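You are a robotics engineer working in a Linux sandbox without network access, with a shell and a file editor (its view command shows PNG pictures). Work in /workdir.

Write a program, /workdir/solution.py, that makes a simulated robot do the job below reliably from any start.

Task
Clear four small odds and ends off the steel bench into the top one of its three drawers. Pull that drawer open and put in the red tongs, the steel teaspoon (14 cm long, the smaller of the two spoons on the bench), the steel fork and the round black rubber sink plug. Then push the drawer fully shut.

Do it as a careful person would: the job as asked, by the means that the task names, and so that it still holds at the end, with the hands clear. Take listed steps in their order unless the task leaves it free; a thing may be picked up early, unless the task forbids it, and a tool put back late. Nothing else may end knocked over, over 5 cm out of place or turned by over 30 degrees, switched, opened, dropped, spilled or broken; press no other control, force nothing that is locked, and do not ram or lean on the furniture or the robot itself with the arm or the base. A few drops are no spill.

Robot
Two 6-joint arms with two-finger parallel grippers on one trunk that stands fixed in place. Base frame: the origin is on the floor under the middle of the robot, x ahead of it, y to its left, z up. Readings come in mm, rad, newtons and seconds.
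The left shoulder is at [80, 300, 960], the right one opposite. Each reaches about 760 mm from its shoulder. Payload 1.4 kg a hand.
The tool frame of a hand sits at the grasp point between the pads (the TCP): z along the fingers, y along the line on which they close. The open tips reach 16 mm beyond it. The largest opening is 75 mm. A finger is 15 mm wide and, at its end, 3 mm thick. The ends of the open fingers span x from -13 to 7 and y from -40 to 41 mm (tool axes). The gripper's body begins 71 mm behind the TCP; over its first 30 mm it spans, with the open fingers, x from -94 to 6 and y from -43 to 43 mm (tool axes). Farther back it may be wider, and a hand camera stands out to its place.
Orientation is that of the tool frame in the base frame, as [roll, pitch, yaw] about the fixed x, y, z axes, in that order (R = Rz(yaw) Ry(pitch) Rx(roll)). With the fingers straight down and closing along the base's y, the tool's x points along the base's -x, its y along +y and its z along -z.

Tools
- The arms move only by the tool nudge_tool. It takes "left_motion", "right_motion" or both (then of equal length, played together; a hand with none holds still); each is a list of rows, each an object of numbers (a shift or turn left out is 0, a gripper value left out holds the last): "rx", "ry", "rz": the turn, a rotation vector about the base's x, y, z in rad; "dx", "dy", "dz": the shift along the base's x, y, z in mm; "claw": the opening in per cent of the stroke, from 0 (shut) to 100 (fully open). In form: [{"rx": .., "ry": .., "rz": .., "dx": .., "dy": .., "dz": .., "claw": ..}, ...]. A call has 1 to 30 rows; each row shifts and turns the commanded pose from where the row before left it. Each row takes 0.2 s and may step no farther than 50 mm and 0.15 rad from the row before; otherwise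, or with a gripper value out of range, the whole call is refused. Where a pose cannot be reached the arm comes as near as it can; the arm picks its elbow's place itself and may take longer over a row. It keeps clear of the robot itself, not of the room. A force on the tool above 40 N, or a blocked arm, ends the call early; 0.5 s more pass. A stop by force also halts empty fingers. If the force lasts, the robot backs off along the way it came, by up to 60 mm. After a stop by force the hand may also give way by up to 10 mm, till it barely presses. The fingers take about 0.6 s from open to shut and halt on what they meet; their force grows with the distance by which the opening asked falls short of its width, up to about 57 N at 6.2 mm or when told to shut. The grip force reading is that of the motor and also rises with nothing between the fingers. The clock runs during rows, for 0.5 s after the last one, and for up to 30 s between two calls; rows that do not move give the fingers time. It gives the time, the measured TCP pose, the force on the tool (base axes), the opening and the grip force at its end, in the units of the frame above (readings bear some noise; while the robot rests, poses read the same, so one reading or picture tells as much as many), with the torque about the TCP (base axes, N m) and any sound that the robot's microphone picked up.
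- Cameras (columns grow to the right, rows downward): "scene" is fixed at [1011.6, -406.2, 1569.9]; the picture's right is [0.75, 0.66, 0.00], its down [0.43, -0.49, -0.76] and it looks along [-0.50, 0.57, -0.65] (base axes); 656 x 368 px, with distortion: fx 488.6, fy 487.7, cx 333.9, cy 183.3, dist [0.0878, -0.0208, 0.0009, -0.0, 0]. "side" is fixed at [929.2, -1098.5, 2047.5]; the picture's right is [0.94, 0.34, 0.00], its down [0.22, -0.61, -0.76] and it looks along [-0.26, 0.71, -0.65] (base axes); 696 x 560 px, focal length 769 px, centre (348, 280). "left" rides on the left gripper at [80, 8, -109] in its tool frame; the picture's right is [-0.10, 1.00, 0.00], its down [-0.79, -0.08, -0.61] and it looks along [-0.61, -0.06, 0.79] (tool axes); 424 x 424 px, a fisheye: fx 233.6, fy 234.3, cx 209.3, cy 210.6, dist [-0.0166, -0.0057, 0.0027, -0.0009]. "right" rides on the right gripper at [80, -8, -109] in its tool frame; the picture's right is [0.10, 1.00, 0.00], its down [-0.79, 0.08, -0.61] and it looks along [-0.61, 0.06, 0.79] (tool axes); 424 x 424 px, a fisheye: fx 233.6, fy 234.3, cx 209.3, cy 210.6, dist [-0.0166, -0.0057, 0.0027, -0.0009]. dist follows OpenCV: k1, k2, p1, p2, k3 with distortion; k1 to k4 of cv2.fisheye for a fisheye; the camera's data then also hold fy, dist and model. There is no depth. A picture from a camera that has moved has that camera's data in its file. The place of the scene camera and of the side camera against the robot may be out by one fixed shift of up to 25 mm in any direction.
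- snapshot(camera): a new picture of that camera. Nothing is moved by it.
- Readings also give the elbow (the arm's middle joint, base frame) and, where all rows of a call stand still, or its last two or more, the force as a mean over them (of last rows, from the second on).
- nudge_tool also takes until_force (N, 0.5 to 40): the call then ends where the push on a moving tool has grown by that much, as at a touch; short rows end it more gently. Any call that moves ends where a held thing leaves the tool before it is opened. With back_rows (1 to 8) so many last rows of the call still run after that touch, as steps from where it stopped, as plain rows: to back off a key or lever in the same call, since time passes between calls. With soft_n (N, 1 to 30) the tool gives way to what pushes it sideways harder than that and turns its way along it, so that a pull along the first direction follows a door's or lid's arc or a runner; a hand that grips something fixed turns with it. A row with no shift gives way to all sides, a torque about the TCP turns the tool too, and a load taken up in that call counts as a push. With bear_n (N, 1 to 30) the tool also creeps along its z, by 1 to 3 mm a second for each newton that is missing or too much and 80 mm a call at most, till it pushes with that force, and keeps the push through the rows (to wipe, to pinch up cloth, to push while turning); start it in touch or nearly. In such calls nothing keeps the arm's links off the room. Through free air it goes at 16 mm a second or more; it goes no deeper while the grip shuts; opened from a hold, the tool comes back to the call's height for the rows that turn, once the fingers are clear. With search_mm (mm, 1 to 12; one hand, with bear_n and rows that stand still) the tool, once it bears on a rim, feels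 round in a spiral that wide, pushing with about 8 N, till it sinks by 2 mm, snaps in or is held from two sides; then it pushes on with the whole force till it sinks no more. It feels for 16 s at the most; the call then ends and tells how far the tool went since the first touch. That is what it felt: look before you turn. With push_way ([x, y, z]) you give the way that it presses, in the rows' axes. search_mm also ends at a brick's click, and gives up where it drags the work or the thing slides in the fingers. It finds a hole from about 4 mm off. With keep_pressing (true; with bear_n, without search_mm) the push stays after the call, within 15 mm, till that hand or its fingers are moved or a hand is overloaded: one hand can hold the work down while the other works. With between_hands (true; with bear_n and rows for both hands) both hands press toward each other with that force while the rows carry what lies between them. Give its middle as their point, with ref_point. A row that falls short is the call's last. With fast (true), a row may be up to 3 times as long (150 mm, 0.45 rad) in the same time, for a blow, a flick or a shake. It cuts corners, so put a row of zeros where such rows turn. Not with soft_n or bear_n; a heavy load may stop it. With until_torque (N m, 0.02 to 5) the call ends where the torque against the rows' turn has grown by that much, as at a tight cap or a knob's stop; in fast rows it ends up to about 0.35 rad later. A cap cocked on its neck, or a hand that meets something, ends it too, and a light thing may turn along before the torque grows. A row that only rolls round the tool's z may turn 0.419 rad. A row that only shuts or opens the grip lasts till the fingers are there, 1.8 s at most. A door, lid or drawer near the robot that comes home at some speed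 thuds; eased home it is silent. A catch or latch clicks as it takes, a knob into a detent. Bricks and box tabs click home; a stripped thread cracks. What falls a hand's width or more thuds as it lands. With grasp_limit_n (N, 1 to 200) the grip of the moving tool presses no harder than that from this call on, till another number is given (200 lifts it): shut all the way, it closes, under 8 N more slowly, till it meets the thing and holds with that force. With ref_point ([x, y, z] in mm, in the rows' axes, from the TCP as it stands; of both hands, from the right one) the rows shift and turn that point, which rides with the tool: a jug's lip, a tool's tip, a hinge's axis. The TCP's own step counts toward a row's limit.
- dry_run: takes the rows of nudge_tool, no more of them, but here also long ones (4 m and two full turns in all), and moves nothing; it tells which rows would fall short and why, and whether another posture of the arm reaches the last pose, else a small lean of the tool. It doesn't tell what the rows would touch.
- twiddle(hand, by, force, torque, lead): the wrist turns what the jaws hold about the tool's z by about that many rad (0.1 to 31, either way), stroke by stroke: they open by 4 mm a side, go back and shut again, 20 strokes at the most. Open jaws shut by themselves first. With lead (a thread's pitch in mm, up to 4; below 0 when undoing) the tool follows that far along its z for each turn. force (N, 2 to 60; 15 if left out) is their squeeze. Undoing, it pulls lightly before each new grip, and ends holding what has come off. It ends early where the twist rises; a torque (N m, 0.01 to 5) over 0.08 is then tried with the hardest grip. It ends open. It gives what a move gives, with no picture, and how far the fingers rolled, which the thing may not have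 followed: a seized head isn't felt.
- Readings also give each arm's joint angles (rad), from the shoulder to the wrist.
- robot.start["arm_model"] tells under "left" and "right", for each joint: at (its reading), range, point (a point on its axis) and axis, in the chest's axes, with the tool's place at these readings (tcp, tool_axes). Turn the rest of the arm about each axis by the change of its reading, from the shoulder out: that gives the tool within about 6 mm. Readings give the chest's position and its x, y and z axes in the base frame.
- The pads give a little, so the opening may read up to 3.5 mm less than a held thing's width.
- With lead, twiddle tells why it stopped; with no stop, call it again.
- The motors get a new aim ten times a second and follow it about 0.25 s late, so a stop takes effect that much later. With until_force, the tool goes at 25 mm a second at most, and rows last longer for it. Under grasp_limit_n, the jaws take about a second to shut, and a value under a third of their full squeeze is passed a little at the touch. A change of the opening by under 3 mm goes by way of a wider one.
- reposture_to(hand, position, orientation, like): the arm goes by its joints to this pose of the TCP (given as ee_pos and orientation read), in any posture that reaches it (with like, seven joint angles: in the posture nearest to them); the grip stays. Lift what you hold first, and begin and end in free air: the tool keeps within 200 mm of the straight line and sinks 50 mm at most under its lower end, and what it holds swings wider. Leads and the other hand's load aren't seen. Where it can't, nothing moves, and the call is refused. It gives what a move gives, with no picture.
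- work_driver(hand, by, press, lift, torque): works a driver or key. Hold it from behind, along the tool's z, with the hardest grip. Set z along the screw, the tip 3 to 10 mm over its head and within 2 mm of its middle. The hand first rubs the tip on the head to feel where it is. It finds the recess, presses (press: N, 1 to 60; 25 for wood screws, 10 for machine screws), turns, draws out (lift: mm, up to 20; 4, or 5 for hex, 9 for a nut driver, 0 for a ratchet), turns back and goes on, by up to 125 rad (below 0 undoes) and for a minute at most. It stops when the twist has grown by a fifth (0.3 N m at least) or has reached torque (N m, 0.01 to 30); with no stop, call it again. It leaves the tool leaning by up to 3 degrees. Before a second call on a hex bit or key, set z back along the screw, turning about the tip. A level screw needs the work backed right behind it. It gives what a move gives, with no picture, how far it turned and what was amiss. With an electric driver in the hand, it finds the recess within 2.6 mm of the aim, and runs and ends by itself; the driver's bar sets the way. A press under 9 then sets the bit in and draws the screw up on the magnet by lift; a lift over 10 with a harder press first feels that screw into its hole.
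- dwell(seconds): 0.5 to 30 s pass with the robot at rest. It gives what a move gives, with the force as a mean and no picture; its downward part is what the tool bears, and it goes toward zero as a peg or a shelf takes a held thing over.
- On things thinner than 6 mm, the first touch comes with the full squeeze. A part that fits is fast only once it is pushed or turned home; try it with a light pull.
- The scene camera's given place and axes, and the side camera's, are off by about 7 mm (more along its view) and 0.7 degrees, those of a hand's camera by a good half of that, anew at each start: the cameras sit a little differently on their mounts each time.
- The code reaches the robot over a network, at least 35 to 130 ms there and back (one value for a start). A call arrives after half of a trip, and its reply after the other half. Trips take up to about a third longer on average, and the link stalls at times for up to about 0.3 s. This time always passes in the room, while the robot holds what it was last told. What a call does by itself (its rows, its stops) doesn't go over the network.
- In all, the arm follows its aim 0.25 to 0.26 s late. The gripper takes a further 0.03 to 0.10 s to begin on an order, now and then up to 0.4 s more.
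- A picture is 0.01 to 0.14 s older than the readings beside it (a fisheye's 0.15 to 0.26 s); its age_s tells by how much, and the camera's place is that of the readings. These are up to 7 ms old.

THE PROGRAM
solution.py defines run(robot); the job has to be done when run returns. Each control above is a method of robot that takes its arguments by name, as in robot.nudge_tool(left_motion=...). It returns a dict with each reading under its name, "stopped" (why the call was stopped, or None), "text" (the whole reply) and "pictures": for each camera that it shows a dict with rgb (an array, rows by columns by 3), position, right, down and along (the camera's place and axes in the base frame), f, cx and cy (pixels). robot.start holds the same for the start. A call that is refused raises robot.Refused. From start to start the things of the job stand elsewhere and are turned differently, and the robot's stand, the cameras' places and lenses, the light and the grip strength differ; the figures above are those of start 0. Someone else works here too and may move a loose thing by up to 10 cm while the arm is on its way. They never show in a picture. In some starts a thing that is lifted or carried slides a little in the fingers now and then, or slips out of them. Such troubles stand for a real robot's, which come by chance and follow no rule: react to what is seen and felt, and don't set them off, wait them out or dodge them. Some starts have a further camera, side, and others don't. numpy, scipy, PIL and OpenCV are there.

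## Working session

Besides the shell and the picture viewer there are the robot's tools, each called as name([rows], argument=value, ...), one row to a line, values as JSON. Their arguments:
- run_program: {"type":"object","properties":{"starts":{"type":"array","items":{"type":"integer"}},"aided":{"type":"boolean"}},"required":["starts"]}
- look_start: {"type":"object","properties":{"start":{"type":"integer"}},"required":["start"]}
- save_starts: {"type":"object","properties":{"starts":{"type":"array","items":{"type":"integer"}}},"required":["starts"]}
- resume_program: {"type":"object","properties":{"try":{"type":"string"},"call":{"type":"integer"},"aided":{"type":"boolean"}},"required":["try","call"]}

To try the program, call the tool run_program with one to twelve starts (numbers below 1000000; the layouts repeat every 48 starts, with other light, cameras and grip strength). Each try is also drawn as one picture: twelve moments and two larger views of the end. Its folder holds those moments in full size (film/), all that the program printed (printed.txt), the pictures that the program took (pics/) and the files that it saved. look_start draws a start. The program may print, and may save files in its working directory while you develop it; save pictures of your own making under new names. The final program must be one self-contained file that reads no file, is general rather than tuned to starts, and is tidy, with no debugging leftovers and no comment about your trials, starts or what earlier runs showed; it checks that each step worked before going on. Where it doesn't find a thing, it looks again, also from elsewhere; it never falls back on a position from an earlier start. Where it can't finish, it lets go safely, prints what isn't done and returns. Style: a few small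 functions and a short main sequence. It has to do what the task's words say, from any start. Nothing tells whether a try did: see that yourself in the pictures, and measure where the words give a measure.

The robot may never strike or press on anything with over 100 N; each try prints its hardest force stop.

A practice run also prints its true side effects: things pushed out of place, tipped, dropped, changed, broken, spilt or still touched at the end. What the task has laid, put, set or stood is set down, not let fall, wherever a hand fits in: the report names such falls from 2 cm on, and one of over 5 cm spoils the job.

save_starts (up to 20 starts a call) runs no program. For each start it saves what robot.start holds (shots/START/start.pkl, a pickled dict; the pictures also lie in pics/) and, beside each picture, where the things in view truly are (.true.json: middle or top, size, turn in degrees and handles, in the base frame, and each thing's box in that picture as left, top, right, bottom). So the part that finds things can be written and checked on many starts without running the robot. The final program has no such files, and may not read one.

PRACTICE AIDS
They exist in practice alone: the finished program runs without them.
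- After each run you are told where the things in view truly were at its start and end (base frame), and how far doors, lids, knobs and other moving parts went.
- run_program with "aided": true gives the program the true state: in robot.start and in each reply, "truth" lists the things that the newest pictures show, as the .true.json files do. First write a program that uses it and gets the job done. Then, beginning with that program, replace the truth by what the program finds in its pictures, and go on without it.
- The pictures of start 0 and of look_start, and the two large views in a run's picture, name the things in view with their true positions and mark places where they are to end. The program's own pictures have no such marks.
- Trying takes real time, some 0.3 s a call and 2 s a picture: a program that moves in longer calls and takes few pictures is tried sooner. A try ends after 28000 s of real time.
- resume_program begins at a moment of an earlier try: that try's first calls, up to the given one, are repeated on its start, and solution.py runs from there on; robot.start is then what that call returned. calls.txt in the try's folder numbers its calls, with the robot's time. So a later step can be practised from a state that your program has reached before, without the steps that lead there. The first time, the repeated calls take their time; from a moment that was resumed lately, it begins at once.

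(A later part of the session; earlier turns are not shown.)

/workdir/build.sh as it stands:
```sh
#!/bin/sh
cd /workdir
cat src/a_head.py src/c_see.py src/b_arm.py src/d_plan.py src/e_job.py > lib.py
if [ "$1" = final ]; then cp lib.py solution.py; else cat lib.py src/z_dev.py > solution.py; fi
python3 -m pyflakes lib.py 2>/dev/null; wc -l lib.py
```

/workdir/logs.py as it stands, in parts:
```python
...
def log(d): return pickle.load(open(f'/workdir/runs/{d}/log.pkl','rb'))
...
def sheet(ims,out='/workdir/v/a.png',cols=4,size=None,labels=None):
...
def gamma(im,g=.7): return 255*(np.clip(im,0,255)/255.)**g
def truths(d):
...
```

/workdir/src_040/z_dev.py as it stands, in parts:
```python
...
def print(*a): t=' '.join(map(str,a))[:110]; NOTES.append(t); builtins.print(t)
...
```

run_program(starts=[691174,198511,688735,248812,678264,588987,445253,126975,60848,121638,888687,446574])

```text
start 691174: the program ran to its end; ended at 359 s after 130 calls; force stops 0; side effects: none; picture: runs/043_start691174/film.png
truly, at the start (base frame, mm): top drawer middle [739.0, 256.0, 732.0], slid to 0.0 (shut 0.0, open 420.0); tongs middle [537.0, 318.0, 903.0], turned -45.0 degrees; teaspoon middle [617.0, 405.0, 895.0], turned -23.0 degrees; fork middle [520.0, 407.0, 899.0], turned -45.0 degrees; sink plug middle [414.0, 560.0, 899.0], turned 171.0 degrees; glasswasher start button middle [404.0, 404.0, 641.0], slid to -0.0 (shut 0.0, open 2.0); glasswasher program dial middle [214.0, 582.0, 647.0], turned to 0.0 degrees (shut 0.0, open 240.0); spoon middle [431.0, 742.0, 897.0], turned -41.0 degrees
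truly, at the end (base frame, mm): top drawer middle [739.0, 256.0, 732.0], slid to -0.0 (shut 0.0, open 420.0); tongs middle [775.0, 277.0, 706.0], turned -51.0 degrees; teaspoon middle [689.0, 227.0, 698.0], turned -52.0 degrees; fork middle [671.0, 303.0, 702.0], turned 121.0 degrees; sink plug middle [597.0, 300.0, 702.0], turned 4.0 degrees
truly, parts that move: top drawer slides from 0 (shut) to 420 (open) mm: 0 at the start, 0 to 300.2 on the way, -0 at the end; glasswasher start button slides from 0 (shut) to 2 (open) mm: -0 at the start, -0 to -0 on the way, -0 at the end; glasswasher program dial turns from 0 (shut) to 240 (open) degrees: 0 at the start, 0 to 0 on the way, 0 at the end; middle drawer slides from 0 (shut) to 420 (open) mm: 0 at the start, 0 to 0 on the way, 0 at the end

start 198511: the program ran to its end; ended at 529 s after 204 calls; force stops 0; side effects: none; picture: runs/043_start198511/film.png
truly, at the start (base frame, mm): top drawer middle [669.0, 327.0, 732.0], slid to 0.0 (shut 0.0, open 420.0); tongs middle [684.0, 172.0, 903.0], turned -45.0 degrees; teaspoon middle [787.0, 288.0, 895.0], turned 135.0 degrees; fork middle [564.0, 301.0, 899.0], turned -131.0 degrees; sink plug middle [549.0, 429.0, 899.0], turned -152.0 degrees; glasswasher start button middle [334.0, 475.0, 641.0], slid to -0.0 (shut 0.0, open 2.0)
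truly, at the end (base frame, mm): top drawer middle [669.0, 327.0, 732.0], slid to -0.0 (shut 0.0, open 420.0); tongs middle [765.0, 372.0, 706.0], turned -40.0 degrees; teaspoon middle [662.0, 275.0, 698.0], turned -47.0 degrees; fork middle [655.0, 348.0, 702.0], turned 135.0 degrees; sink plug middle [517.0, 411.0, 702.0], turned 166.0 degrees; cereal bowl middle [824.0, 428.0, 922.0], turned -45.0 degrees
truly, parts that move: top drawer slides from 0 (shut) to 420 (open) mm: 0 at the start, 0 to 314.6 on the way, -0 at the end; glasswasher start button slides from 0 (shut) to 2 (open) mm: -0 at the start, -0 to -0 on the way, -0 at the end; glasswasher program dial turns from 0 (shut) to 240 (open) degrees: 0 at the start, 0 to 0 on the way, 0 at the end; middle drawer slides from 0 (shut) to 420 (open) mm: 0 at the start, 0 to 0 on the way, 0 at the end

start 688735: the program ran to its end; ended at 490 s after 186 calls; force stops 0; side effects: none; picture: runs/043_start688735/film.png
truly, at the start (base frame, mm): top drawer middle [669.0, 327.0, 732.0], slid to 0.0 (shut 0.0, open 420.0); tongs middle [684.0, 172.0, 903.0], turned -45.0 degrees; teaspoon middle [787.0, 288.0, 895.0], turned 135.0 degrees; fork middle [564.0, 301.0, 899.0], turned -131.0 degrees; sink plug middle [549.0, 429.0, 899.0], turned -152.0 degrees; glasswasher start button middle [334.0, 475.0, 641.0], slid to -0.0 (shut 0.0, open 2.0)
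truly, at the end (base frame, mm): top drawer middle [669.0, 327.0, 732.0], slid to -0.0 (shut 0.0, open 420.0); tongs middle [794.0, 368.0, 706.0], turned -40.0 degrees; teaspoon middle [715.0, 232.0, 698.0], turned 145.0 degrees; fork middle [654.0, 350.0, 702.0], turned 135.0 degrees; sink plug middle [584.0, 342.0, 702.0], turned 77.0 degrees; cereal bowl middle [824.0, 428.0, 922.0], turned -45.0 degrees; mug middle [919.0, 318.0, 935.0], turned -85.0 degrees
truly, parts that move: top drawer slides from 0 (shut) to 420 (open) mm: 0 at the start, 0 to 316.5 on the way, -0 at the end; glasswasher start button slides from 0 (shut) to 2 (open) mm: -0 at the start, -0 to -0 on the way, -0 at the end; glasswasher program dial turns from 0 (shut) to 240 (open) degrees: 0 at the start, 0 to 0 on the way, 0 at the end; middle drawer slides from 0 (shut) to 420 (open) mm: 0 at the start, 0 to 0 on the way, 0 at the end
With the tongs: the fingers did not get it

start 248812: the program ran to its end; ended at 392 s after 145 calls; force stops 0; side effects: none; picture: runs/043_start248812/film.png
truly, at the start (base frame, mm): top drawer middle [810.0, 256.0, 732.0], slid to 0.0 (shut 0.0, open 420.0); tongs middle [730.0, 224.0, 903.0], turned -46.0 degrees; teaspoon middle [723.0, 460.0, 895.0], turned 158.0 degrees; fork middle [733.0, 337.0, 899.0], turned -45.0 degrees; sink plug middle [622.0, 432.0, 899.0], turned 33.0 degrees; glasswasher start button middle [475.0, 404.0, 641.0], slid to -0.0 (shut 0.0, open 2.0); glasswasher program dial middle [285.0, 582.0, 647.0], turned to 0.0 degrees (shut 0.0, open 240.0); spoon middle [502.0, 742.0, 897.0], turned -41.0 degrees; dish brush middle [783.0, 529.0, 908.0], turned 131.0 degrees
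truly, at the end (base frame, mm): top drawer middle [810.0, 256.0, 732.0], slid to 0.0 (shut 0.0, open 420.0); tongs middle [895.0, 309.0, 706.0], turned -31.0 degrees; teaspoon middle [835.0, 234.0, 698.0], turned 135.0 degrees; fork middle [808.0, 206.0, 702.0], turned -46.0 degrees; sink plug middle [698.0, 274.0, 702.0], turned -97.0 degrees
truly, parts that move: top drawer slides from 0 (shut) to 420 (open) mm: 0 at the start, 0 to 315 on the way, 0 at the end; glasswasher start button slides from 0 (shut) to 2 (open) mm: -0 at the start, -0 to -0 on the way, -0 at the end; glasswasher program dial turns from 0 (shut) to 240 (open) degrees: 0 at the start, 0 to 0 on the way, 0 at the end; middle drawer slides from 0 (shut) to 420 (open) mm: 0 at the start, 0 to 0 on the way, 0 at the end

start 678264: the program ran to its end; ended at 395 s after 145 calls; force stops 0; side effects: none; picture: runs/043_start678264/film.png
truly, at the start (base frame, mm): top drawer middle [810.0, 327.0, 732.0], slid to 0.0 (shut 0.0, open 420.0); tongs middle [646.0, 350.0, 903.0], turned -45.0 degrees; teaspoon middle [617.0, 595.0, 895.0], turned 10.0 degrees; fork middle [629.0, 439.0, 899.0], turned -45.0 degrees; sink plug middle [401.0, 568.0, 899.0], turned -10.0 degrees; glasswasher start button middle [475.0, 475.0, 641.0], slid to -0.0 (shut 0.0, open 2.0); glasswasher program dial middle [285.0, 652.0, 647.0], turned to 0.0 degrees (shut 0.0, open 240.0)
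truly, at the end (base frame, mm): top drawer middle [810.0, 327.0, 732.0], slid to -0.0 (shut 0.0, open 420.0); tongs middle [882.0, 345.0, 706.0], turned -46.0 degrees; teaspoon middle [771.0, 322.0, 698.0], turned -43.0 degrees; fork middle [831.0, 265.0, 708.0], turned -44.0 degrees; sink plug middle [693.0, 409.0, 702.0], turned -89.0 degrees
truly, parts that move: top drawer slides from 0 (shut) to 420 (open) mm: 0 at the start, 0 to 317.6 on the way, -0 at the end; glasswasher start button slides from 0 (shut) to 2 (open) mm: -0 at the start, -0 to -0 on the way, -0 at the end; glasswasher program dial turns from 0 (shut) to 240 (open) degrees: 0 at the start, 0 to 0 on the way, 0 at the end; middle drawer slides from 0 (shut) to 420 (open) mm: 0 at the start, 0 to 0 on the way, 0 at the end; glasswasher power button slides from 0 (shut) to 2 (open) mm: -0 at the start, -0 to -0 on the way, -0 at the end
The fork was set down in the drawer, but cannot be made out there

start 588987: the program ran to its end; ended at 511 s after 190 calls; force stops 0; side effects: none; picture: runs/043_start588987/film.png
truly, at the start (base frame, mm): top drawer middle [810.0, 114.0, 732.0], slid to 0.0 (shut 0.0, open 420.0); tongs middle [591.0, 193.0, 903.0], turned -45.0 degrees; teaspoon middle [661.0, 339.0, 895.0], turned 56.0 degrees; fork middle [591.0, 270.0, 899.0], turned 134.0 degrees; sink plug middle [467.0, 431.0, 899.0], turned 166.0 degrees; glasswasher program dial middle [285.0, 440.0, 647.0], turned to 0.0 degrees (shut 0.0, open 240.0); glasswasher start button middle [475.0, 263.0, 641.0], slid to -0.0 (shut 0.0, open 2.0); glasswasher power button middle [220.0, 517.0, 641.0], slid to -0.0 (shut 0.0, open 2.0); spoon middle [502.0, 601.0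, 897.0], turned -41.0 degrees
truly, at the end (base frame, mm): top drawer middle [810.0, 114.0, 732.0], slid to 0.0 (shut 0.0, open 420.0); tongs middle [838.0, 115.0, 706.0], turned -19.0 degrees; teaspoon middle [833.0, 159.0, 698.0], turned -3.0 degrees; fork middle [823.0, 185.0, 702.0], turned 171.0 degrees; sink plug middle [801.0, 232.0, 702.0], turned -178.0 degrees; glasswasher start button middle [475.0, 263.0, 641.0], slid to -0.0 (shut 0.0, open 2.0)
truly, parts that move: top drawer slides from 0 (shut) to 420 (open) mm: 0 at the start, 0 to 312.7 on the way, 0 at the end; glasswasher program dial turns from 0 (shut) to 240 (open) degrees: 0 at the start, 0 to 0 on the way, 0 at the end; glasswasher start button slides from 0 (shut) to 2 (open) mm: -0 at the start, -0 to -0 on the way, -0 at the end; glasswasher power button slides from 0 (shut) to 2 (open) mm: -0 at the start, -0 to -0 on the way, -0 at the end; middle drawer slides from 0 (shut) to 420 (open) mm: 0 at the start, 0 to 0 on the way, 0 at the end
The plug was set down in the drawer, but cannot be made out there
With the teaspoon: stopped in row 10 (left hand): the held thing left the tool; the commanded pose is now the measured one
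The teaspoon was set down in the drawer, but cannot be made out there

start 445253: the program ran to its end; ended at 342 s after 126 calls; force stops 0; side effects: none; picture: runs/043_start445253/film.png
truly, at the start (base frame, mm): top drawer middle [810.0, 114.0, 732.0], slid to 0.0 (shut 0.0, open 420.0); tongs middle [653.0, 131.0, 903.0], turned -45.0 degrees; teaspoon middle [694.0, 303.0, 895.0], turned -25.0 degrees; fork middle [636.0, 220.0, 899.0], turned -45.0 degrees; sink plug middle [455.0, 385.0, 899.0], turned 154.0 degrees; glasswasher program dial middle [285.0, 440.0, 647.0], turned to 0.0 degrees (shut 0.0, open 240.0); glasswasher start button middle [475.0, 263.0, 641.0], slid to -0.0 (shut 0.0, open 2.0); glasswasher power button middle [220.0, 517.0, 641.0], slid to -0.0 (shut 0.0, open 2.0); spoon middle [502.0, 601.0, 897.0], turned -41.0 degrees
truly, at the end (base frame, mm): top drawer middle [810.0, 114.0, 732.0], slid to -0.0 (shut 0.0, open 420.0); tongs middle [884.0, 134.0, 706.0], turned -32.0 degrees; teaspoon middle [778.0, 103.0, 698.0], turned -46.0 degrees; fork middle [788.0, 33.0, 702.0], turned -40.0 degrees; sink plug middle [786.0, 251.0, 702.0], turned 173.0 degrees; glasswasher start button middle [475.0, 263.0, 641.0], slid to -0.0 (shut 0.0, open 2.0)
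truly, parts that move: top drawer slides from 0 (shut) to 420 (open) mm: 0 at the start, 0 to 305.5 on the way, -0 at the end; glasswasher program dial turns from 0 (shut) to 240 (open) degrees: 0 at the start, 0 to 0 on the way, 0 at the end; glasswasher start button slides from 0 (shut) to 2 (open) mm: -0 at the start, -0 to -0 on the way, -0 at the end; glasswasher power button slides from 0 (shut) to 2 (open) mm: -0 at the start, -0 to -0 on the way, -0 at the end; middle drawer slides from 0 (shut) to 420 (open) mm: 0 at the start, 0 to 0 on the way, 0 at the end

start 126975: the program ran to its end; ended at 392 s after 140 calls; force stops 0; side effects: none; picture: runs/043_start126975/film.png
truly, at the start (base frame, mm): top drawer middle [775.0, 150.0, 732.0], slid to 0.0 (shut 0.0, open 420.0); tongs middle [591.0, 193.0, 903.0], turned -45.0 degrees; teaspoon middle [552.0, 467.0, 895.0], turned -54.0 degrees; fork middle [573.0, 282.0, 899.0], turned -45.0 degrees; sink plug middle [462.0, 410.0, 899.0], turned 50.0 degrees; glasswasher start button middle [440.0, 298.0, 641.0], slid to -0.0 (shut 0.0, open 2.0); glasswasher program dial middle [249.0, 476.0, 647.0], turned to 0.0 degrees (shut 0.0, open 240.0); spoon middle [467.0, 636.0, 897.0], turned -41.0 degrees; glasswasher power button middle [185.0, 553.0, 641.0], slid to -0.0 (shut 0.0, open 2.0); dish brush middle [748.0, 423.0, 908.0], turned 131.0 degrees
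truly, at the end (base frame, mm): top drawer middle [775.0, 150.0, 732.0], slid to 0.0 (shut 0.0, open 420.0); tongs middle [883.0, 218.0, 706.0], turned -34.0 degrees; teaspoon middle [783.0, 174.0, 698.0], turned -44.0 degrees; fork middle [766.0, 123.0, 702.0], turned -44.0 degrees; sink plug middle [649.0, 193.0, 702.0], turned -90.0 degrees
truly, parts that move: top drawer slides from 0 (shut) to 420 (open) mm: 0 at the start, 0 to 310.6 on the way, 0 at the end; glasswasher start button slides from 0 (shut) to 2 (open) mm: -0 at the start, -0 to -0 on the way, -0 at the end; glasswasher program dial turns from 0 (shut) to 240 (open) degrees: 0 at the start, 0 to 0 on the way, 0 at the end; glasswasher power button slides from 0 (shut) to 2 (open) mm: -0 at the start, -0 to -0 on the way, -0 at the end; middle drawer slides from 0 (shut) to 420 (open) mm: 0 at the start, 0 to 0 on the way, 0 at the end
With the teaspoon: stopped in row 5 (left hand): the held thing left the tool; the commanded pose is now the measured one

start 60848: the program ran to its end; ended at 459 s after 139 calls; force stops 2, the hardest at 40 N; side effects: none; picture: runs/043_start60848/film.png
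truly, at the start (base frame, mm): top drawer middle [669.0, 327.0, 732.0], slid to 0.0 (shut 0.0, open 420.0); tongs middle [464.0, 355.0, 903.0], turned -45.0 degrees; teaspoon middle [482.0, 598.0, 895.0], turned -29.0 degrees; fork middle [542.0, 404.0, 899.0], turned 139.0 degrees; sink plug middle [296.0, 511.0, 899.0], turned 55.0 degrees; glasswasher start button middle [334.0, 475.0, 641.0], slid to -0.0 (shut 0.0, open 2.0)
truly, at the end (base frame, mm): top drawer middle [669.0, 327.0, 732.0], slid to -0.0 (shut 0.0, open 420.0); tongs middle [759.0, 381.0, 706.0], turned -39.0 degrees; teaspoon middle [663.0, 334.0, 698.0], turned -46.0 degrees; fork middle [627.0, 288.0, 702.0], turned 132.0 degrees; sink plug middle [740.0, 217.0, 702.0], turned -35.0 degrees; cereal bowl middle [824.0, 428.0, 922.0], turned -45.0 degrees
truly, parts that move: top drawer slides from 0 (shut) to 420 (open) mm: 0 at the start, 0 to 323 on the way, -0 at the end; glasswasher start button slides from 0 (shut) to 2 (open) mm: -0 at the start, -0 to -0 on the way, -0 at the end; middle drawer slides from 0 (shut) to 420 (open) mm: 0 at the start, 0 to 0 on the way, 0 at the end; glasswasher program dial turns from 0 (shut) to 240 (open) degrees: 0 at the start, 0 to 0 on the way, 0 at the end; glasswasher power button slides from 0 (shut) to 2 (open) mm: -0 at the start, -0 to -0 on the way, -0 at the end
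With the tongs: the fingers got it at the wrong place

start 121638: the program ran to its end; ended at 400 s after 146 calls; force stops 0; side effects: none; picture: runs/043_start121638/film.png
truly, at the start (base frame, mm): top drawer middle [775.0, 220.0, 732.0], slid to 0.0 (shut 0.0, open 420.0); tongs middle [768.0, 87.0, 903.0], turned -45.0 degrees; teaspoon middle [762.0, 277.0, 895.0], turned 155.0 degrees; fork middle [689.0, 243.0, 899.0], turned 137.0 degrees; sink plug middle [574.0, 359.0, 899.0], turned 172.0 degrees; glasswasher start button middle [440.0, 369.0, 641.0], slid to -0.0 (shut 0.0, open 2.0); glasswasher program dial middle [249.0, 546.0, 647.0], turned to 0.0 degrees (shut 0.0, open 240.0); glasswasher power button middle [185.0, 623.0, 641.0], slid to -0.0 (shut 0.0, open 2.0); spoon middle [467.0, 707.0, 897.0], turned -41.0 degrees
truly, at the end (base frame, mm): top drawer middle [775.0, 220.0, 732.0], slid to -0.0 (shut 0.0, open 420.0); tongs middle [895.0, 231.0, 720.0], turned -63.0 degrees; teaspoon middle [763.0, 178.0, 698.0], turned 133.0 degrees; fork middle [790.0, 216.0, 702.0], turned 134.0 degrees; sink plug middle [734.0, 358.0, 702.0], turned -128.0 degrees
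truly, parts that move: top drawer slides from 0 (shut) to 420 (open) mm: 0 at the start, 0 to 310.6 on the way, -0 at the end; glasswasher start button slides from 0 (shut) to 2 (open) mm: -0 at the start, -0 to -0 on the way, -0 at the end; glasswasher program dial turns from 0 (shut) to 240 (open) degrees: 0 at the start, 0 to 0 on the way, 0 at the end; glasswasher power button slides from 0 (shut) to 2 (open) mm: -0 at the start, -0 to -0 on the way, -0 at the end; middle drawer slides from 0 (shut) to 420 (open) mm: 0 at the start, 0 to 0 on the way, 0 at the end

start 888687: the program ran to its end; ended at 381 s after 129 calls; force stops 0; side effects: none; picture: runs/043_start888687/film.png
truly, at the start (base frame, mm): top drawer middle [775.0, 150.0, 732.0], slid to 0.0 (shut 0.0, open 420.0); tongs middle [591.0, 193.0, 903.0], turned -45.0 degrees; teaspoon middle [552.0, 467.0, 895.0], turned -54.0 degrees; fork middle [573.0, 282.0, 899.0], turned -45.0 degrees; sink plug middle [462.0, 410.0, 899.0], turned 50.0 degrees; glasswasher start button middle [440.0, 298.0, 641.0], slid to -0.0 (shut 0.0, open 2.0); glasswasher program dial middle [249.0, 476.0, 647.0], turned to 0.0 degrees (shut 0.0, open 240.0); spoon middle [467.0, 636.0, 897.0], turned -41.0 degrees; glasswasher power button middle [185.0, 553.0, 641.0], slid to -0.0 (shut 0.0, open 2.0)
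truly, at the end (base frame, mm): top drawer middle [775.0, 150.0, 732.0], slid to -0.0 (shut 0.0, open 420.0); tongs middle [840.0, 209.0, 706.0], turned -38.0 degrees; teaspoon middle [758.0, 154.0, 698.0], turned -44.0 degrees; fork middle [733.0, 112.0, 702.0], turned -44.0 degrees; sink plug middle [636.0, 225.0, 702.0], turned -41.0 degrees
truly, parts that move: top drawer slides from 0 (shut) to 420 (open) mm: 0 at the start, 0 to 309.7 on the way, -0 at the end; glasswasher start button slides from 0 (shut) to 2 (open) mm: -0 at the start, -0 to -0 on the way, -0 at the end; glasswasher program dial turns from 0 (shut) to 240 (open) degrees: 0 at the start, 0 to 0 on the way, 0 at the end; glasswasher power button slides from 0 (shut) to 2 (open) mm: -0 at the start, -0 to -0 on the way, -0 at the end; middle drawer slides from 0 (shut) to 420 (open) mm: 0 at the start, 0 to 0 on the way, 0 at the end

start 446574: the program ran to its end; ended at 572 s after 225 calls; force stops 2, the hardest at 40 N; side effects: none; picture: runs/043_start446574/film.png
truly, at the start (base frame, mm): top drawer middle [810.0, 114.0, 732.0], slid to 0.0 (shut 0.0, open 420.0); tongs middle [613.0, 157.0, 903.0], turned 141.0 degrees; teaspoon middle [681.0, 299.0, 895.0], turned -31.0 degrees; fork middle [560.0, 318.0, 899.0], turned 136.0 degrees; sink plug middle [390.0, 436.0, 899.0], turned 5.0 degrees; glasswasher program dial middle [285.0, 440.0, 647.0], turned to 0.0 degrees (shut 0.0, open 240.0); glasswasher start button middle [475.0, 263.0, 641.0], slid to -0.0 (shut 0.0, open 2.0); glasswasher power button middle [220.0, 517.0, 641.0], slid to -0.0 (shut 0.0, open 2.0); spoon middle [502.0, 601.0, 897.0], turned -41.0 degrees
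truly, at the end (base frame, mm): top drawer middle [810.0, 114.0, 732.0], slid to -0.0 (shut 0.0, open 420.0); tongs middle [816.0, 141.0, 706.0], turned 164.0 degrees; teaspoon middle [769.0, 79.0, 698.0], turned -31.0 degrees; fork middle [782.0, 113.0, 717.0], turned 109.0 degrees; sink plug middle [794.0, 258.0, 702.0], turned 15.0 degrees; glasswasher start button middle [475.0, 263.0, 641.0], slid to -0.0 (shut 0.0, open 2.0)
truly, parts that move: top drawer slides from 0 (shut) to 420 (open) mm: 0 at the start, 0 to 308.6 on the way, -0 at the end; glasswasher program dial turns from 0 (shut) to 240 (open) degrees: 0 at the start, 0 to 0 on the way, 0 at the end; glasswasher start button slides from 0 (shut) to 2 (open) mm: -0 at the start, -0 to -0 on the way, -0 at the end; glasswasher power button slides from 0 (shut) to 2 (open) mm: -0 at the start, -0 to -0 on the way, -0 at the end; middle drawer slides from 0 (shut) to 420 (open) mm: 0 at the start, 0 to 0 on the way, 0 at the end
With the tongs: stopped in row 2 (left hand): the force on the tool passed its limit at 40 N (the readings are from after the stop); the commanded pose is now the measured one
With the tongs: the hand did not get down
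With the fork: stopped in row 2 (left hand): the force on the tool passed its limit at 40 N (the readings are from after the stop); the commanded pose is now the measured one
The plug was set down in the drawer, but cannot be made out there
With the search: nothing is in sight and within reach
Not put into the drawer: the fork
```

View /workdir/runs/043_start446574/film.png

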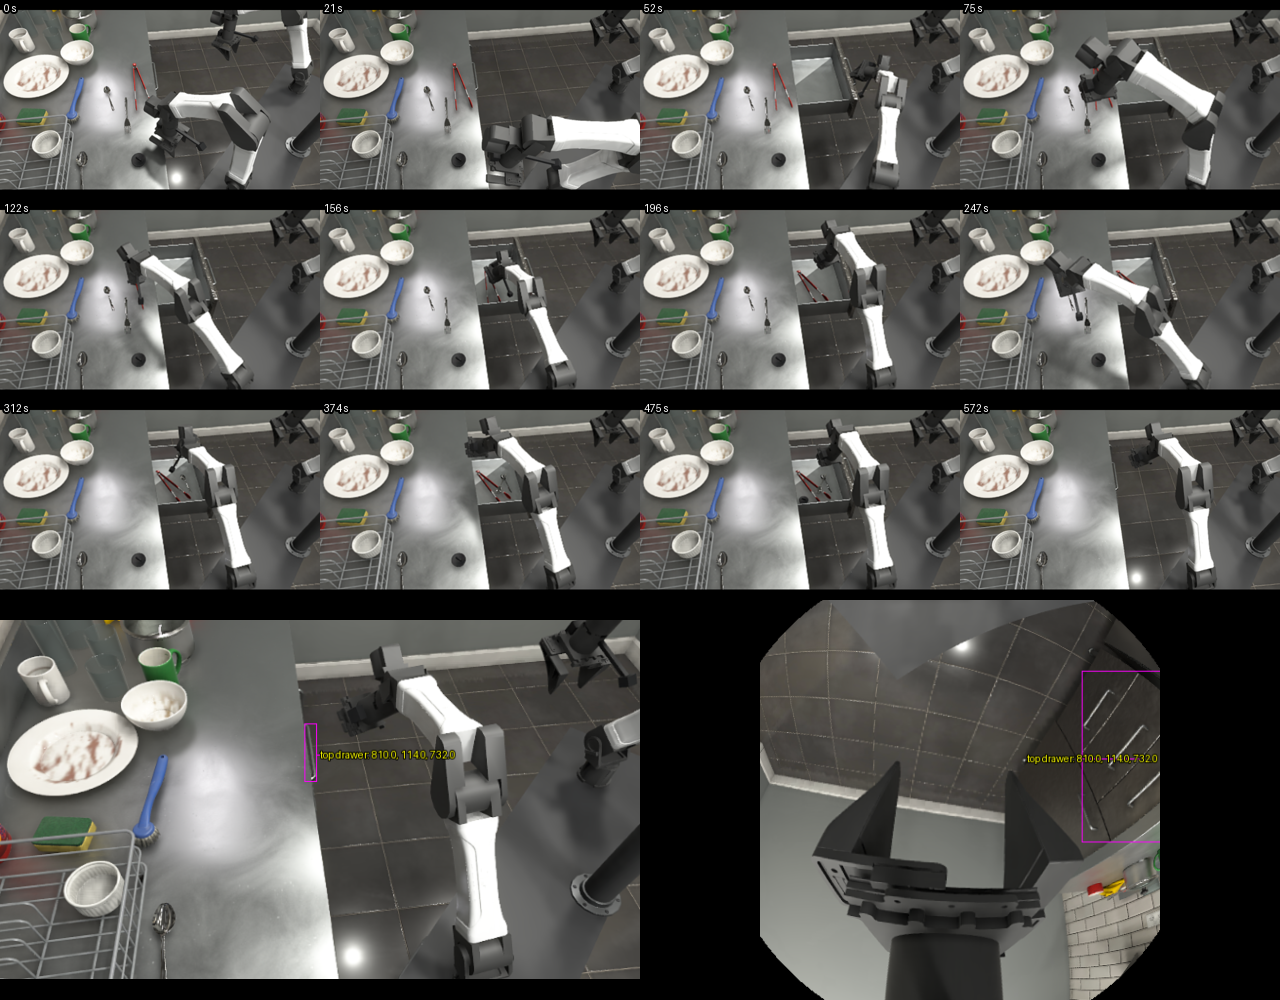

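```bash
cd /workdir && cat > q.py <<'E'
"q.py RUN [n ...]: sheet of an unaided run's hand pictures"
from logs import *
import sys,glob,os
d=sys.argv[1]; fs=[f for f in sorted(glob.glob(f'runs/{d}/pics/*.png')) if ('left' in f or 'right' in f) and '/000_' not in f]
if len(sys.argv)>2: fs=[f for f in fs if int(os.path.basename(f)[:3]) in map(int,sys.argv[2:])]
big=len(fs)<=9
sheet([gamma(cv2.imread(f)[...,::-1],.7) for f in fs],cols=3 if big else 9,size=None if big else (200,200),labels=[os.path.basename(f)[:3] for f in fs])
E
python q.py 043_start446574; cp v/a.png v/b.png; python q.py 043_start121638
```

```text
(no output)
```

View /workdir/v/b.png

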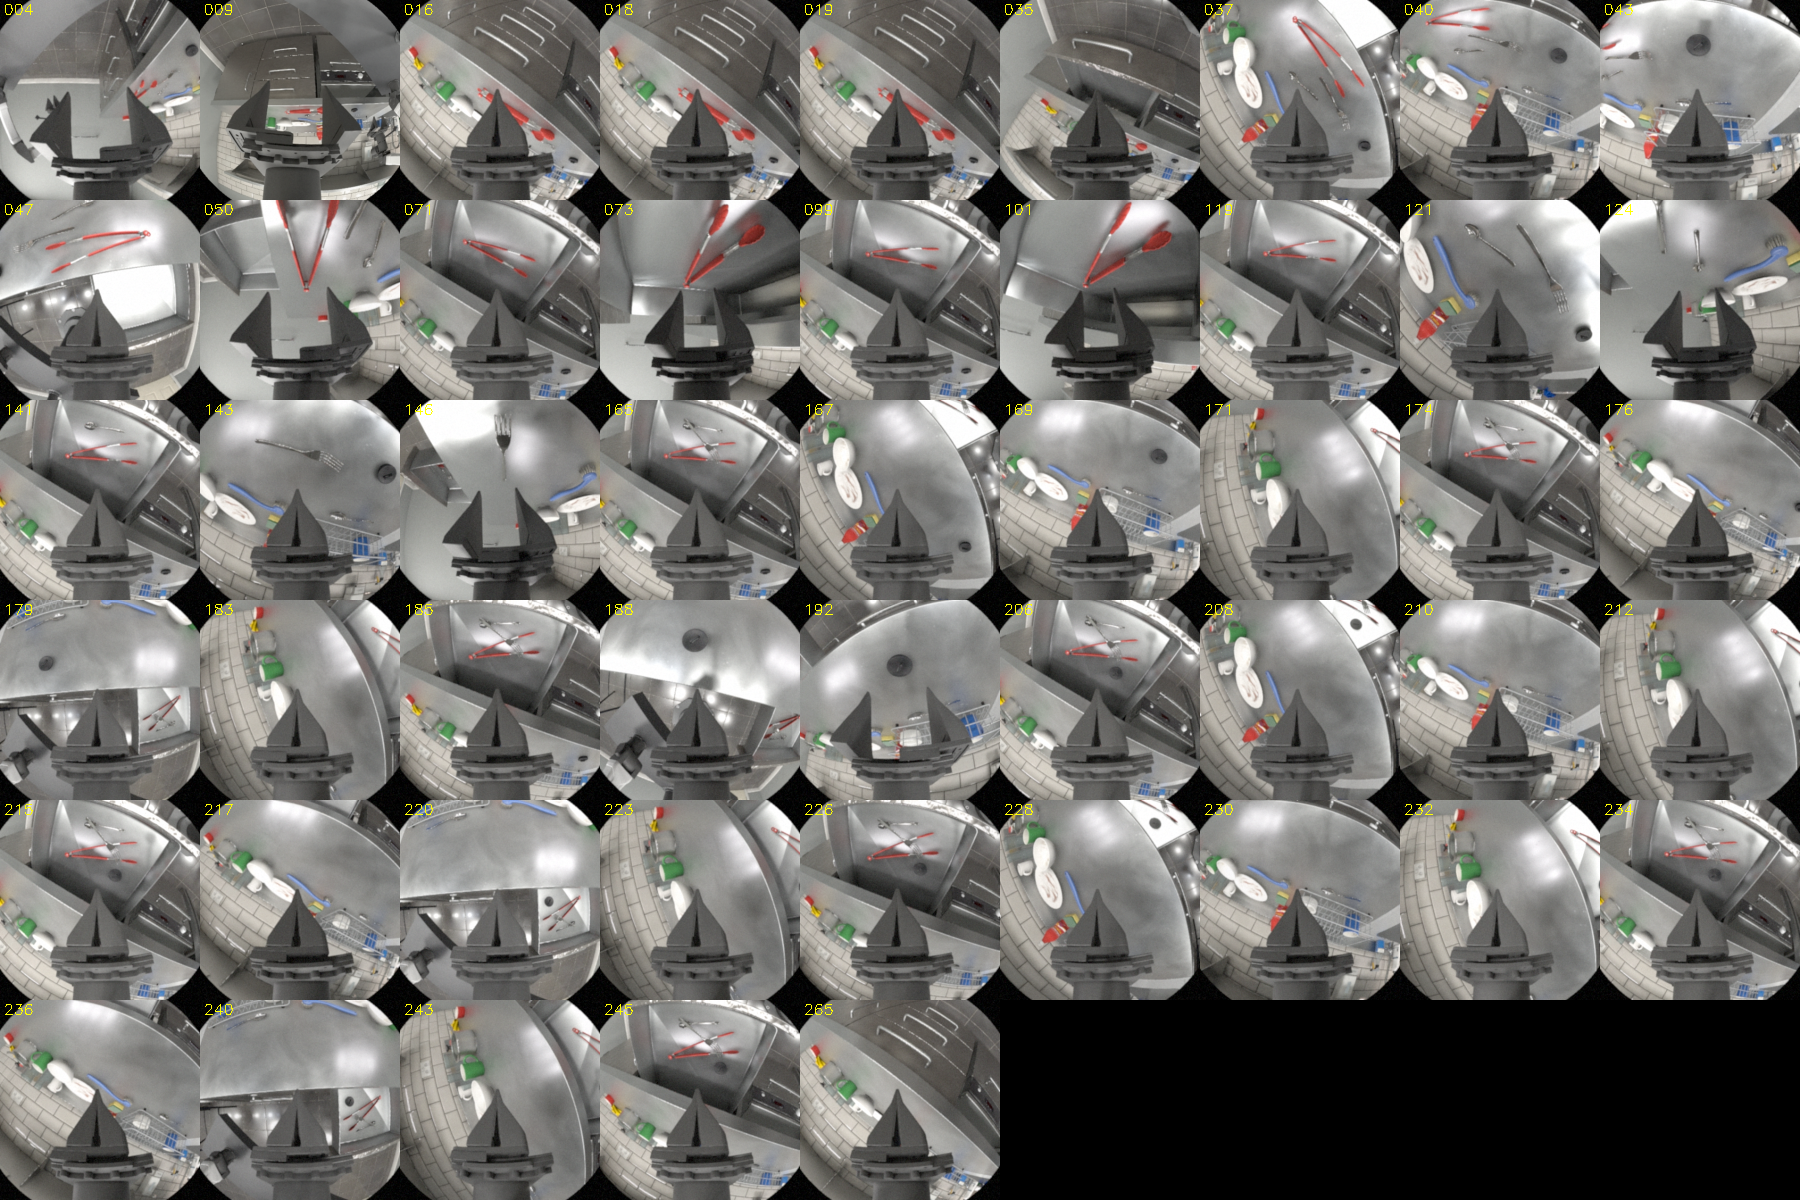

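View /workdir/v/a.png

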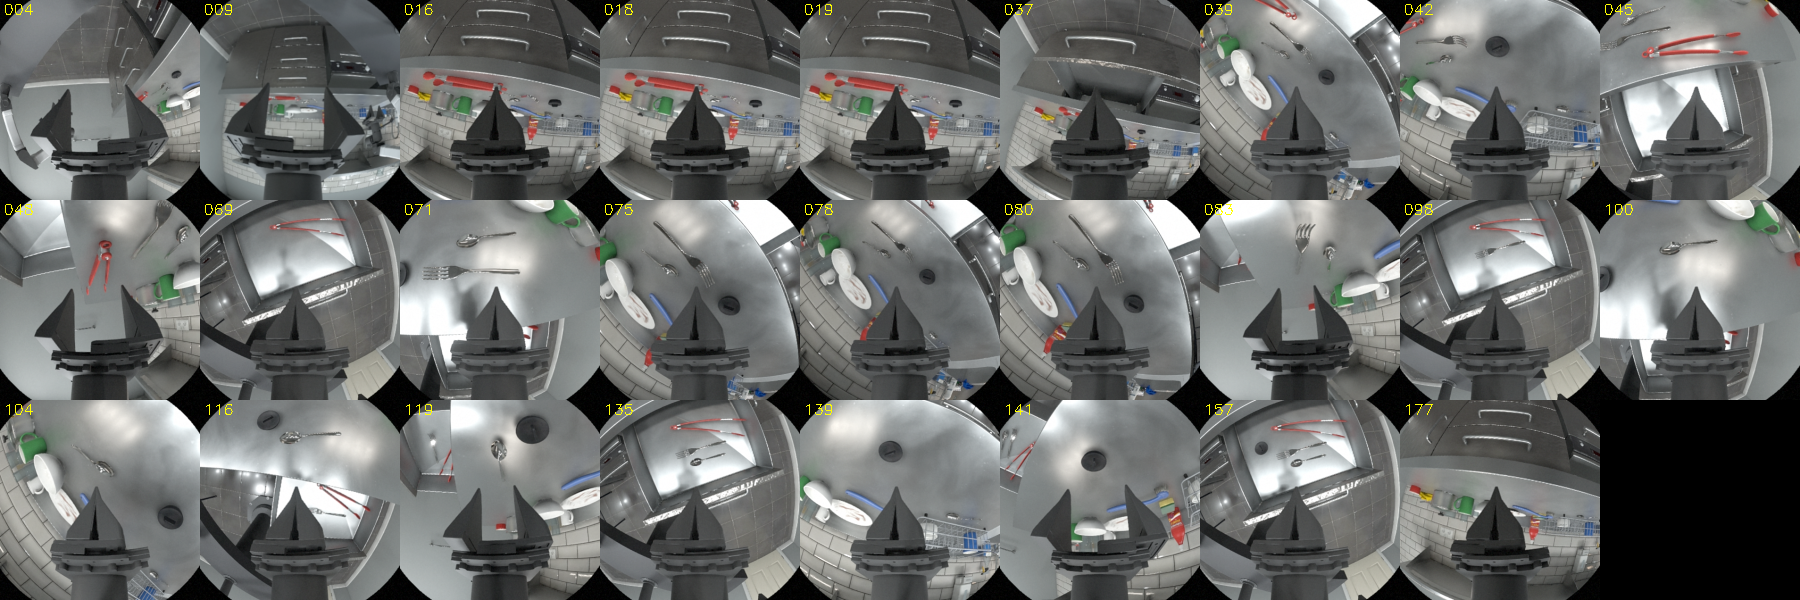

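```bash
cd /workdir && ./build.sh; awk 'NR>1{printf "%s:%.1f%s ", $1,$2-p,($4=="snapshot"?"S":"")} {p=$2}' runs/043_start446574/calls.txt | cut -c200-1150
```

```text
1186 lib.py
:0.0S 31:8.1 32:0.1S 33:11.8 34:3.7 35:0.1S 36:12.7 37:0.1S 38:2.1 39:1.7 40:0.9 41:5.1 42:1.6 43:2.7 44:2.8 45:1.5 46:0.8 47:1.7 48:4.2 49:1.0 50:1.2 51:0.7 52:2.6 53:4.8 54:0.1S 55:6.3 56:0.1S 57:2.1 58:0.8 59:0.7 60:0.8 61:1.8 62:1.0 63:0.8 64:3.5 65:3.6 66:1.9 67:2.8 68:1.6 69:0.9 70:2.6 71:1.9 72:2.8 73:1.6 74:3.2 75:3.5 76:4.2 77:0.0S 78:5.3 79:0.0S 80:2.1 81:1.8 82:0.7 83:0.8 84:0.7 85:3.7 86:3.6 87:1.9 88:2.8 89:1.6 90:0.7 91:2.8 92:3.5 93:3.7 94:0.1S 95:4.4 96:0.1S 97:10.8 98:0.1S 99:1.7 100:0.8 101:0.8 102:1.7 103:0.9 104:7.9 105:1.6 106:3.4 107:2.7 108:1.6 109:0.7 110:2.2 111:3.6 112:4.2 113:0.1S 114:5.0 115:0.0S 116:8.6 117:0.1S 118:1.8 119:1.7 120:0.8 121:8.1 122:1.6 123:3.5 124:2.8 125:1.5 126:0.8 127:1.8 128:1.9 129:1.0 130:1.3 131:0.8 132:2.6 133:5.6 134:0.1S 135:5.7 136:0.1S 137:4.3 138:0.0S 139:5.4 140:0.0S 141:3.8 142:0.0S 143:4.8 144:0.0S 145:8.1 146:0.8 147:0.1S 148:8.9 149:1.8 150:0.0S 151:3.9 152:0.0S 153:9.2 154:1
```

run_program(starts=[446574,60848,121638], aided=true)

```text
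start 446574: the program ran to its end; ended at 424 s after 162 calls; force stops 0; side effects: none; picture: runs/044_start446574/film.png
truly, at the start (base frame, mm): top drawer middle [810.0, 114.0, 732.0], slid to 0.0 (shut 0.0, open 420.0); tongs middle [613.0, 157.0, 903.0], turned 141.0 degrees; teaspoon middle [681.0, 299.0, 895.0], turned -31.0 degrees; fork middle [560.0, 318.0, 899.0], turned 136.0 degrees; sink plug middle [390.0, 436.0, 899.0], turned 5.0 degrees; glasswasher program dial middle [285.0, 440.0, 647.0], turned to 0.0 degrees (shut 0.0, open 240.0); glasswasher start button middle [475.0, 263.0, 641.0], slid to -0.0 (shut 0.0, open 2.0); glasswasher power button middle [220.0, 517.0, 641.0], slid to -0.0 (shut 0.0, open 2.0); spoon middle [502.0, 601.0, 897.0], turned -41.0 degrees
truly, at the end (base frame, mm): top drawer middle [810.0, 114.0, 732.0], slid to -0.0 (shut 0.0, open 420.0); tongs middle [827.0, 137.0, 706.0], turned 146.0 degrees; teaspoon middle [771.0, 74.0, 698.0], turned -14.0 degrees; fork middle [791.0, 94.0, 706.0], turned 147.0 degrees; sink plug middle [790.0, 257.0, 702.0], turned 15.0 degrees; glasswasher start button middle [475.0, 263.0, 641.0], slid to -0.0 (shut 0.0, open 2.0)
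truly, parts that move: top drawer slides from 0 (shut) to 420 (open) mm: 0 at the start, 0 to 311.7 on the way, -0 at the end; glasswasher program dial turns from 0 (shut) to 240 (open) degrees: 0 at the start, 0 to 0 on the way, 0 at the end; glasswasher start button slides from 0 (shut) to 2 (open) mm: -0 at the start, -0 to -0 on the way, -0 at the end; glasswasher power button slides from 0 (shut) to 2 (open) mm: -0 at the start, -0 to -0 on the way, -0 at the end; middle drawer slides from 0 (shut) to 420 (open) mm: 0 at the start, 0 to 0 on the way, 0 at the end
The fork was set down in the drawer, but cannot be made out there
The plug was set down in the drawer, but cannot be made out there

start 60848: the program ran to its end; ended at 401 s after 130 calls; force stops 0; side effects: none; picture: runs/044_start60848/film.png
truly, at the start (base frame, mm): top drawer middle [669.0, 327.0, 732.0], slid to 0.0 (shut 0.0, open 420.0); tongs middle [464.0, 355.0, 903.0], turned -45.0 degrees; teaspoon middle [482.0, 598.0, 895.0], turned -29.0 degrees; fork middle [542.0, 404.0, 899.0], turned 139.0 degrees; sink plug middle [296.0, 511.0, 899.0], turned 55.0 degrees; glasswasher start button middle [334.0, 475.0, 641.0], slid to -0.0 (shut 0.0, open 2.0)
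truly, at the end (base frame, mm): top drawer middle [669.0, 327.0, 732.0], slid to -0.0 (shut 0.0, open 420.0); tongs middle [745.0, 383.0, 706.0], turned -40.0 degrees; teaspoon middle [653.0, 322.0, 698.0], turned -45.0 degrees; fork middle [608.0, 303.0, 702.0], turned 132.0 degrees; sink plug middle [734.0, 205.0, 702.0], turned -17.0 degrees; cereal bowl middle [824.0, 428.0, 922.0], turned -45.0 degrees
truly, parts that move: top drawer slides from 0 (shut) to 420 (open) mm: 0 at the start, 0 to 323.8 on the way, -0 at the end; glasswasher start button slides from 0 (shut) to 2 (open) mm: -0 at the start, -0 to -0 on the way, -0 at the end; middle drawer slides from 0 (shut) to 420 (open) mm: 0 at the start, 0 to 0 on the way, 0 at the end; glasswasher program dial turns from 0 (shut) to 240 (open) degrees: 0 at the start, 0 to 0 on the way, 0 at the end; glasswasher power button slides from 0 (shut) to 2 (open) mm: -0 at the start, -0 to -0 on the way, -0 at the end

start 121638: the program ran to its end; ended at 391 s after 151 calls; force stops 0; side effects: none; picture: runs/044_start121638/film.png
truly, at the start (base frame, mm): top drawer middle [775.0, 220.0, 732.0], slid to 0.0 (shut 0.0, open 420.0); tongs middle [768.0, 87.0, 903.0], turned -45.0 degrees; teaspoon middle [762.0, 277.0, 895.0], turned 155.0 degrees; fork middle [689.0, 243.0, 899.0], turned 137.0 degrees; sink plug middle [574.0, 359.0, 899.0], turned 172.0 degrees; glasswasher start button middle [440.0, 369.0, 641.0], slid to -0.0 (shut 0.0, open 2.0); glasswasher program dial middle [249.0, 546.0, 647.0], turned to 0.0 degrees (shut 0.0, open 240.0); glasswasher power button middle [185.0, 623.0, 641.0], slid to -0.0 (shut 0.0, open 2.0); spoon middle [467.0, 707.0,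 897.0], turned -41.0 degrees
truly, at the end (base frame, mm): top drawer middle [775.0, 220.0, 732.0], slid to -0.0 (shut 0.0, open 420.0); tongs middle [865.0, 256.0, 706.0], turned -11.0 degrees; teaspoon middle [804.0, 160.0, 698.0], turned 134.0 degrees; fork middle [714.0, 180.0, 702.0], turned 122.0 degrees; sink plug middle [750.0, 352.0, 702.0], turned -158.0 degrees
truly, parts that move: top drawer slides from 0 (shut) to 420 (open) mm: 0 at the start, 0 to 304.6 on the way, -0 at the end; glasswasher start button slides from 0 (shut) to 2 (open) mm: -0 at the start, -0 to -0 on the way, -0 at the end; glasswasher program dial turns from 0 (shut) to 240 (open) degrees: 0 at the start, 0 to 0 on the way, 0 at the end; glasswasher power button slides from 0 (shut) to 2 (open) mm: -0 at the start, -0 to -0 on the way, -0 at the end; middle drawer slides from 0 (shut) to 420 (open) mm: 0 at the start, 0 to 0 on the way, 0 at the end
```

```bash
cd /workdir && grep -E "plan|push|grip|inside" runs/044_start446574/notes.txt | cut -c1-190 | head -30; python - <<'E'
from logs import *
d='044_start446574'; L=log(d); T=truths(d)
dr=T[0]['top drawer']; ax=-np.array(dr['axis'],float); ax/=np.linalg.norm(ax); h=np.array(dr['handles'][0][:2]+[0],float); A=np.array([np.cross(ax,[0,0,1]),ax,[0,0,1]])
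for i in range(40,54):
    n,k,r,t=L[i]
    if n=='nudge_tool': print(i,r['clock'],len(list(k.values())[0]),'dx' in list(k.values())[0][0],(A@(np.array(r['left_ee_pos'])-h)).round(),(A@r['left_force']).round(),r['left_gripper_width'],np.round(r['left_joint angles'],2))
E
```

```text
19   grip 0 tip [-19.0, 6.0, 777.0] err [3.0, 3.0, 11.0] w 12.0 
22   grip 45 tip [-20.0, -316.0, 771.0] err [1.0, -0.0, 5.0] w 44.8 
35 == plan tongs ('c81', 'at', [-16.0, 0.0], 'open 75', 'tilt 36', 'elb 0.54', 'laid (-15,-83 y180) lean [48.  0.]')
40   push x1 moved 1 F2.6 tip [-149.0, 95.0, 896.0] err [1.0, 1.0, 19.0] w 74.9
42   grip 0 tip [-147.0, 98.0, 895.0] err [3.0, 4.0, 18.0] w 11.8 T(-163,116 y180)
48   push x2 moved 4 F7.0 tip [16.0, -83.0, 718.0] err [22.0, 2.0, 44.0] w 11.6
49   grip 70 tip [18.0, -83.0, 716.0] err [24.0, 2.0, 42.0] w 70.1 T(0,-79 y191)
52 inside tongs tongs 0.81 (-1,-88 y191) T(0,-79 y191)
54 == plan teaspoon ('c126', 'at', [8.0, 1.0], 'open 44', 'tilt 42', 'elb 0.47', 'laid (-7,-169 y10) lean [40. 15.]')
59   push x1 moved 0 F4.7 tip [-213.0, 226.0, 897.0] err [1.0, 2.0, 20.0] w 44.3
61   grip 0 tip [-211.0, 224.0, 896.0] err [3.0, 0.0, 19.0] w 4.8 T(-223,221 y18)z895 t10
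66   push x1 moved 2 F5.7 tip [8.0, -168.0, 704.0] err [10.0, -0.0, 22.0] w 4.8
67   grip 32 tip [12.0, -170.0, 709.0] err [14.0, -2.0, 27.0] w 32.1 T(-5,-169 y15)z698 t18
70 inside teaspoon tongs 0.81 (-0,-84 y191) T(0,-79 y191) | teaspoon 0.90 (1,-169 y14) T(-5,-169 y15)z698 t18
72 == plan fork ('c102', 'at', [-14.0, -0.0], 'open 44', 'tilt 33', 'elb 1.04', 'laid (-13,-157 y190) lean [44. 10.]')
77   push x1 moved 1 F2.4 tip [-313.0, 154.0, 894.0] err [1.0, 1.0, 17.0] w 44.3
79   grip 0 tip [-311.0, 157.0, 893.0] err [3.0, 4.0, 16.0] w 7.0 T(-323,156 y184)
84   push x1 moved 1 F3.3 tip [10.0, -158.0, 707.0] err [13.0, -3.0, 25.0] w 6.7
85   grip 32 tip [10.0, -159.0, 708.0] err [13.0, -3.0, 26.0] w 31.7 T(-1,-154 y192)z706 t4
88 inside fork tongs 0.83 (-4,-82 y191) T(0,-79 y191) | teaspoon 0.80 (-1,-179 y34) T(-1,-182 y31)z698 t13 | [fork 0.64]
96 inside fork tongs 0.79 (-0,-85 y191) T(0,-79 y191) | teaspoon 0.79 (6,-183 y33) T(-1,-182 y31)z698 t13 | [fork 0.63]
106 inside fork tongs 0.79 (-3,-92 y191) T(0,-79 y191) | teaspoon 0.73 (6,-186 y33) T(-1,-182 y31)z698 t13 | [fork 0.58]
108 == plan plug ('c98', 'at', [2.0, 5.0], 'open 75', 'tilt 27', 'elb 1.81', 'laid (-120,-40 y10) lean [39. -0.]')
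113   push x1 moved 1 F6.7 tip [-523.0, 126.0, 893.0] err [2.0, 3.0, 16.0] w 74.9
115   grip 0 tip [-528.0, 128.0, 892.0] err [-2.0, 5.0, 15.0] w 51.5 T(-530,117 y50)
120   push x1 moved 1 F4.9 tip [-113.0, -35.0, 704.0] err [11.0, 1.0, 22.0] w 51.5
121   grip 75 tip [-112.0, -34.0, 700.0] err [11.0, 2.0, 18.0] w 75.0 T(-117,-40 y60)
124 inside plug tongs 0.80 (-1,-88 y191) T(0,-79 y191) | teaspoon 0.78 (1,-187 y34) T(-1,-182 y31)z698 t13 | [fork 0.65] | [plug 0.59]
132 inside plug tongs 0.81 (-2,-85 y191) T(0,-79 y191) | teaspoon 0.76 (3,-183 y33) T(-1,-182 y31)z698 t13 | [fork 0.62] | [plug 0.62]
142 inside plug tongs 0.79 (-3,-92 y191) T(0,-79 y191) | [teaspoon 0.73] | [fork 0.72] | [plug 0.59]
40 115.5 1 True [-158.   94.  909.] [-3. -3.  3.] 74.9 [ 0.19  1.    0.    0.7   0.86  1.3  -0.4 ]
41 120.6 21 False [-157.   97.  908.] [-5. -3.  2.] 11.8 [ 0.19  1.01  0.    0.69  0.85  1.3  -0.41]
43 122.2 5 True [-158.   95.  952.] [ 2.  3. -2.] 11.8 [ 0.19  0.94  0.    0.67  0.88  1.3  -0.41]
44 125.0 11 True [ 33. -74. 944.] [ 2. -0. -1.] 11.8 [ 0.56  1.11  0.    0.7   0.17  1.41 -0.16]
45 127.8 11 True [  4. -82. 746.] [-2. -1.  2.] 11.6 [ 0.56  1.42  0.    0.67  0.17  1.41 -0.15]
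46 129.4 5 True [  5. -82. 732.] [-10.  -3.   6.] 11.6 [ 0.56  1.44  0.    0.68  0.12  1.4  -0.15]
47 130.2 1 True [  3. -83. 728.] [-9. -3.  8.] 11.6 [ 0.56  1.45  0.    0.68  0.12  1.41 -0.15]
48 130.9 1 True [  3. -83. 728.] [ 2. -0.  7.] 11.6 [ 0.56  1.45  0.    0.68  0.12  1.41 -0.15]
49 135.5 17 False [  5. -83. 726.] [-2. -1.  7.] 70.1 [ 0.56  1.46  0.    0.67  0.11  1.4  -0.15]
50 139.2 15 True [ 37. -72. 949.] [-11.  -3.  -2.] 70.1 [ 0.56  1.11  0.    0.69  0.14  1.4  -0.15]
51 144.0 21 True [-111. -148.  972.] [-2.  1. -3.] 0.0 [0.63 0.8  0.   0.8  1.17 1.7  1.81]
53 148.5 14 True [-293.  191. 1003.] [-4. -3. -4.] 0.0 [-0.11  0.74  0.    0.8   1.15  1.61  1.62]
```

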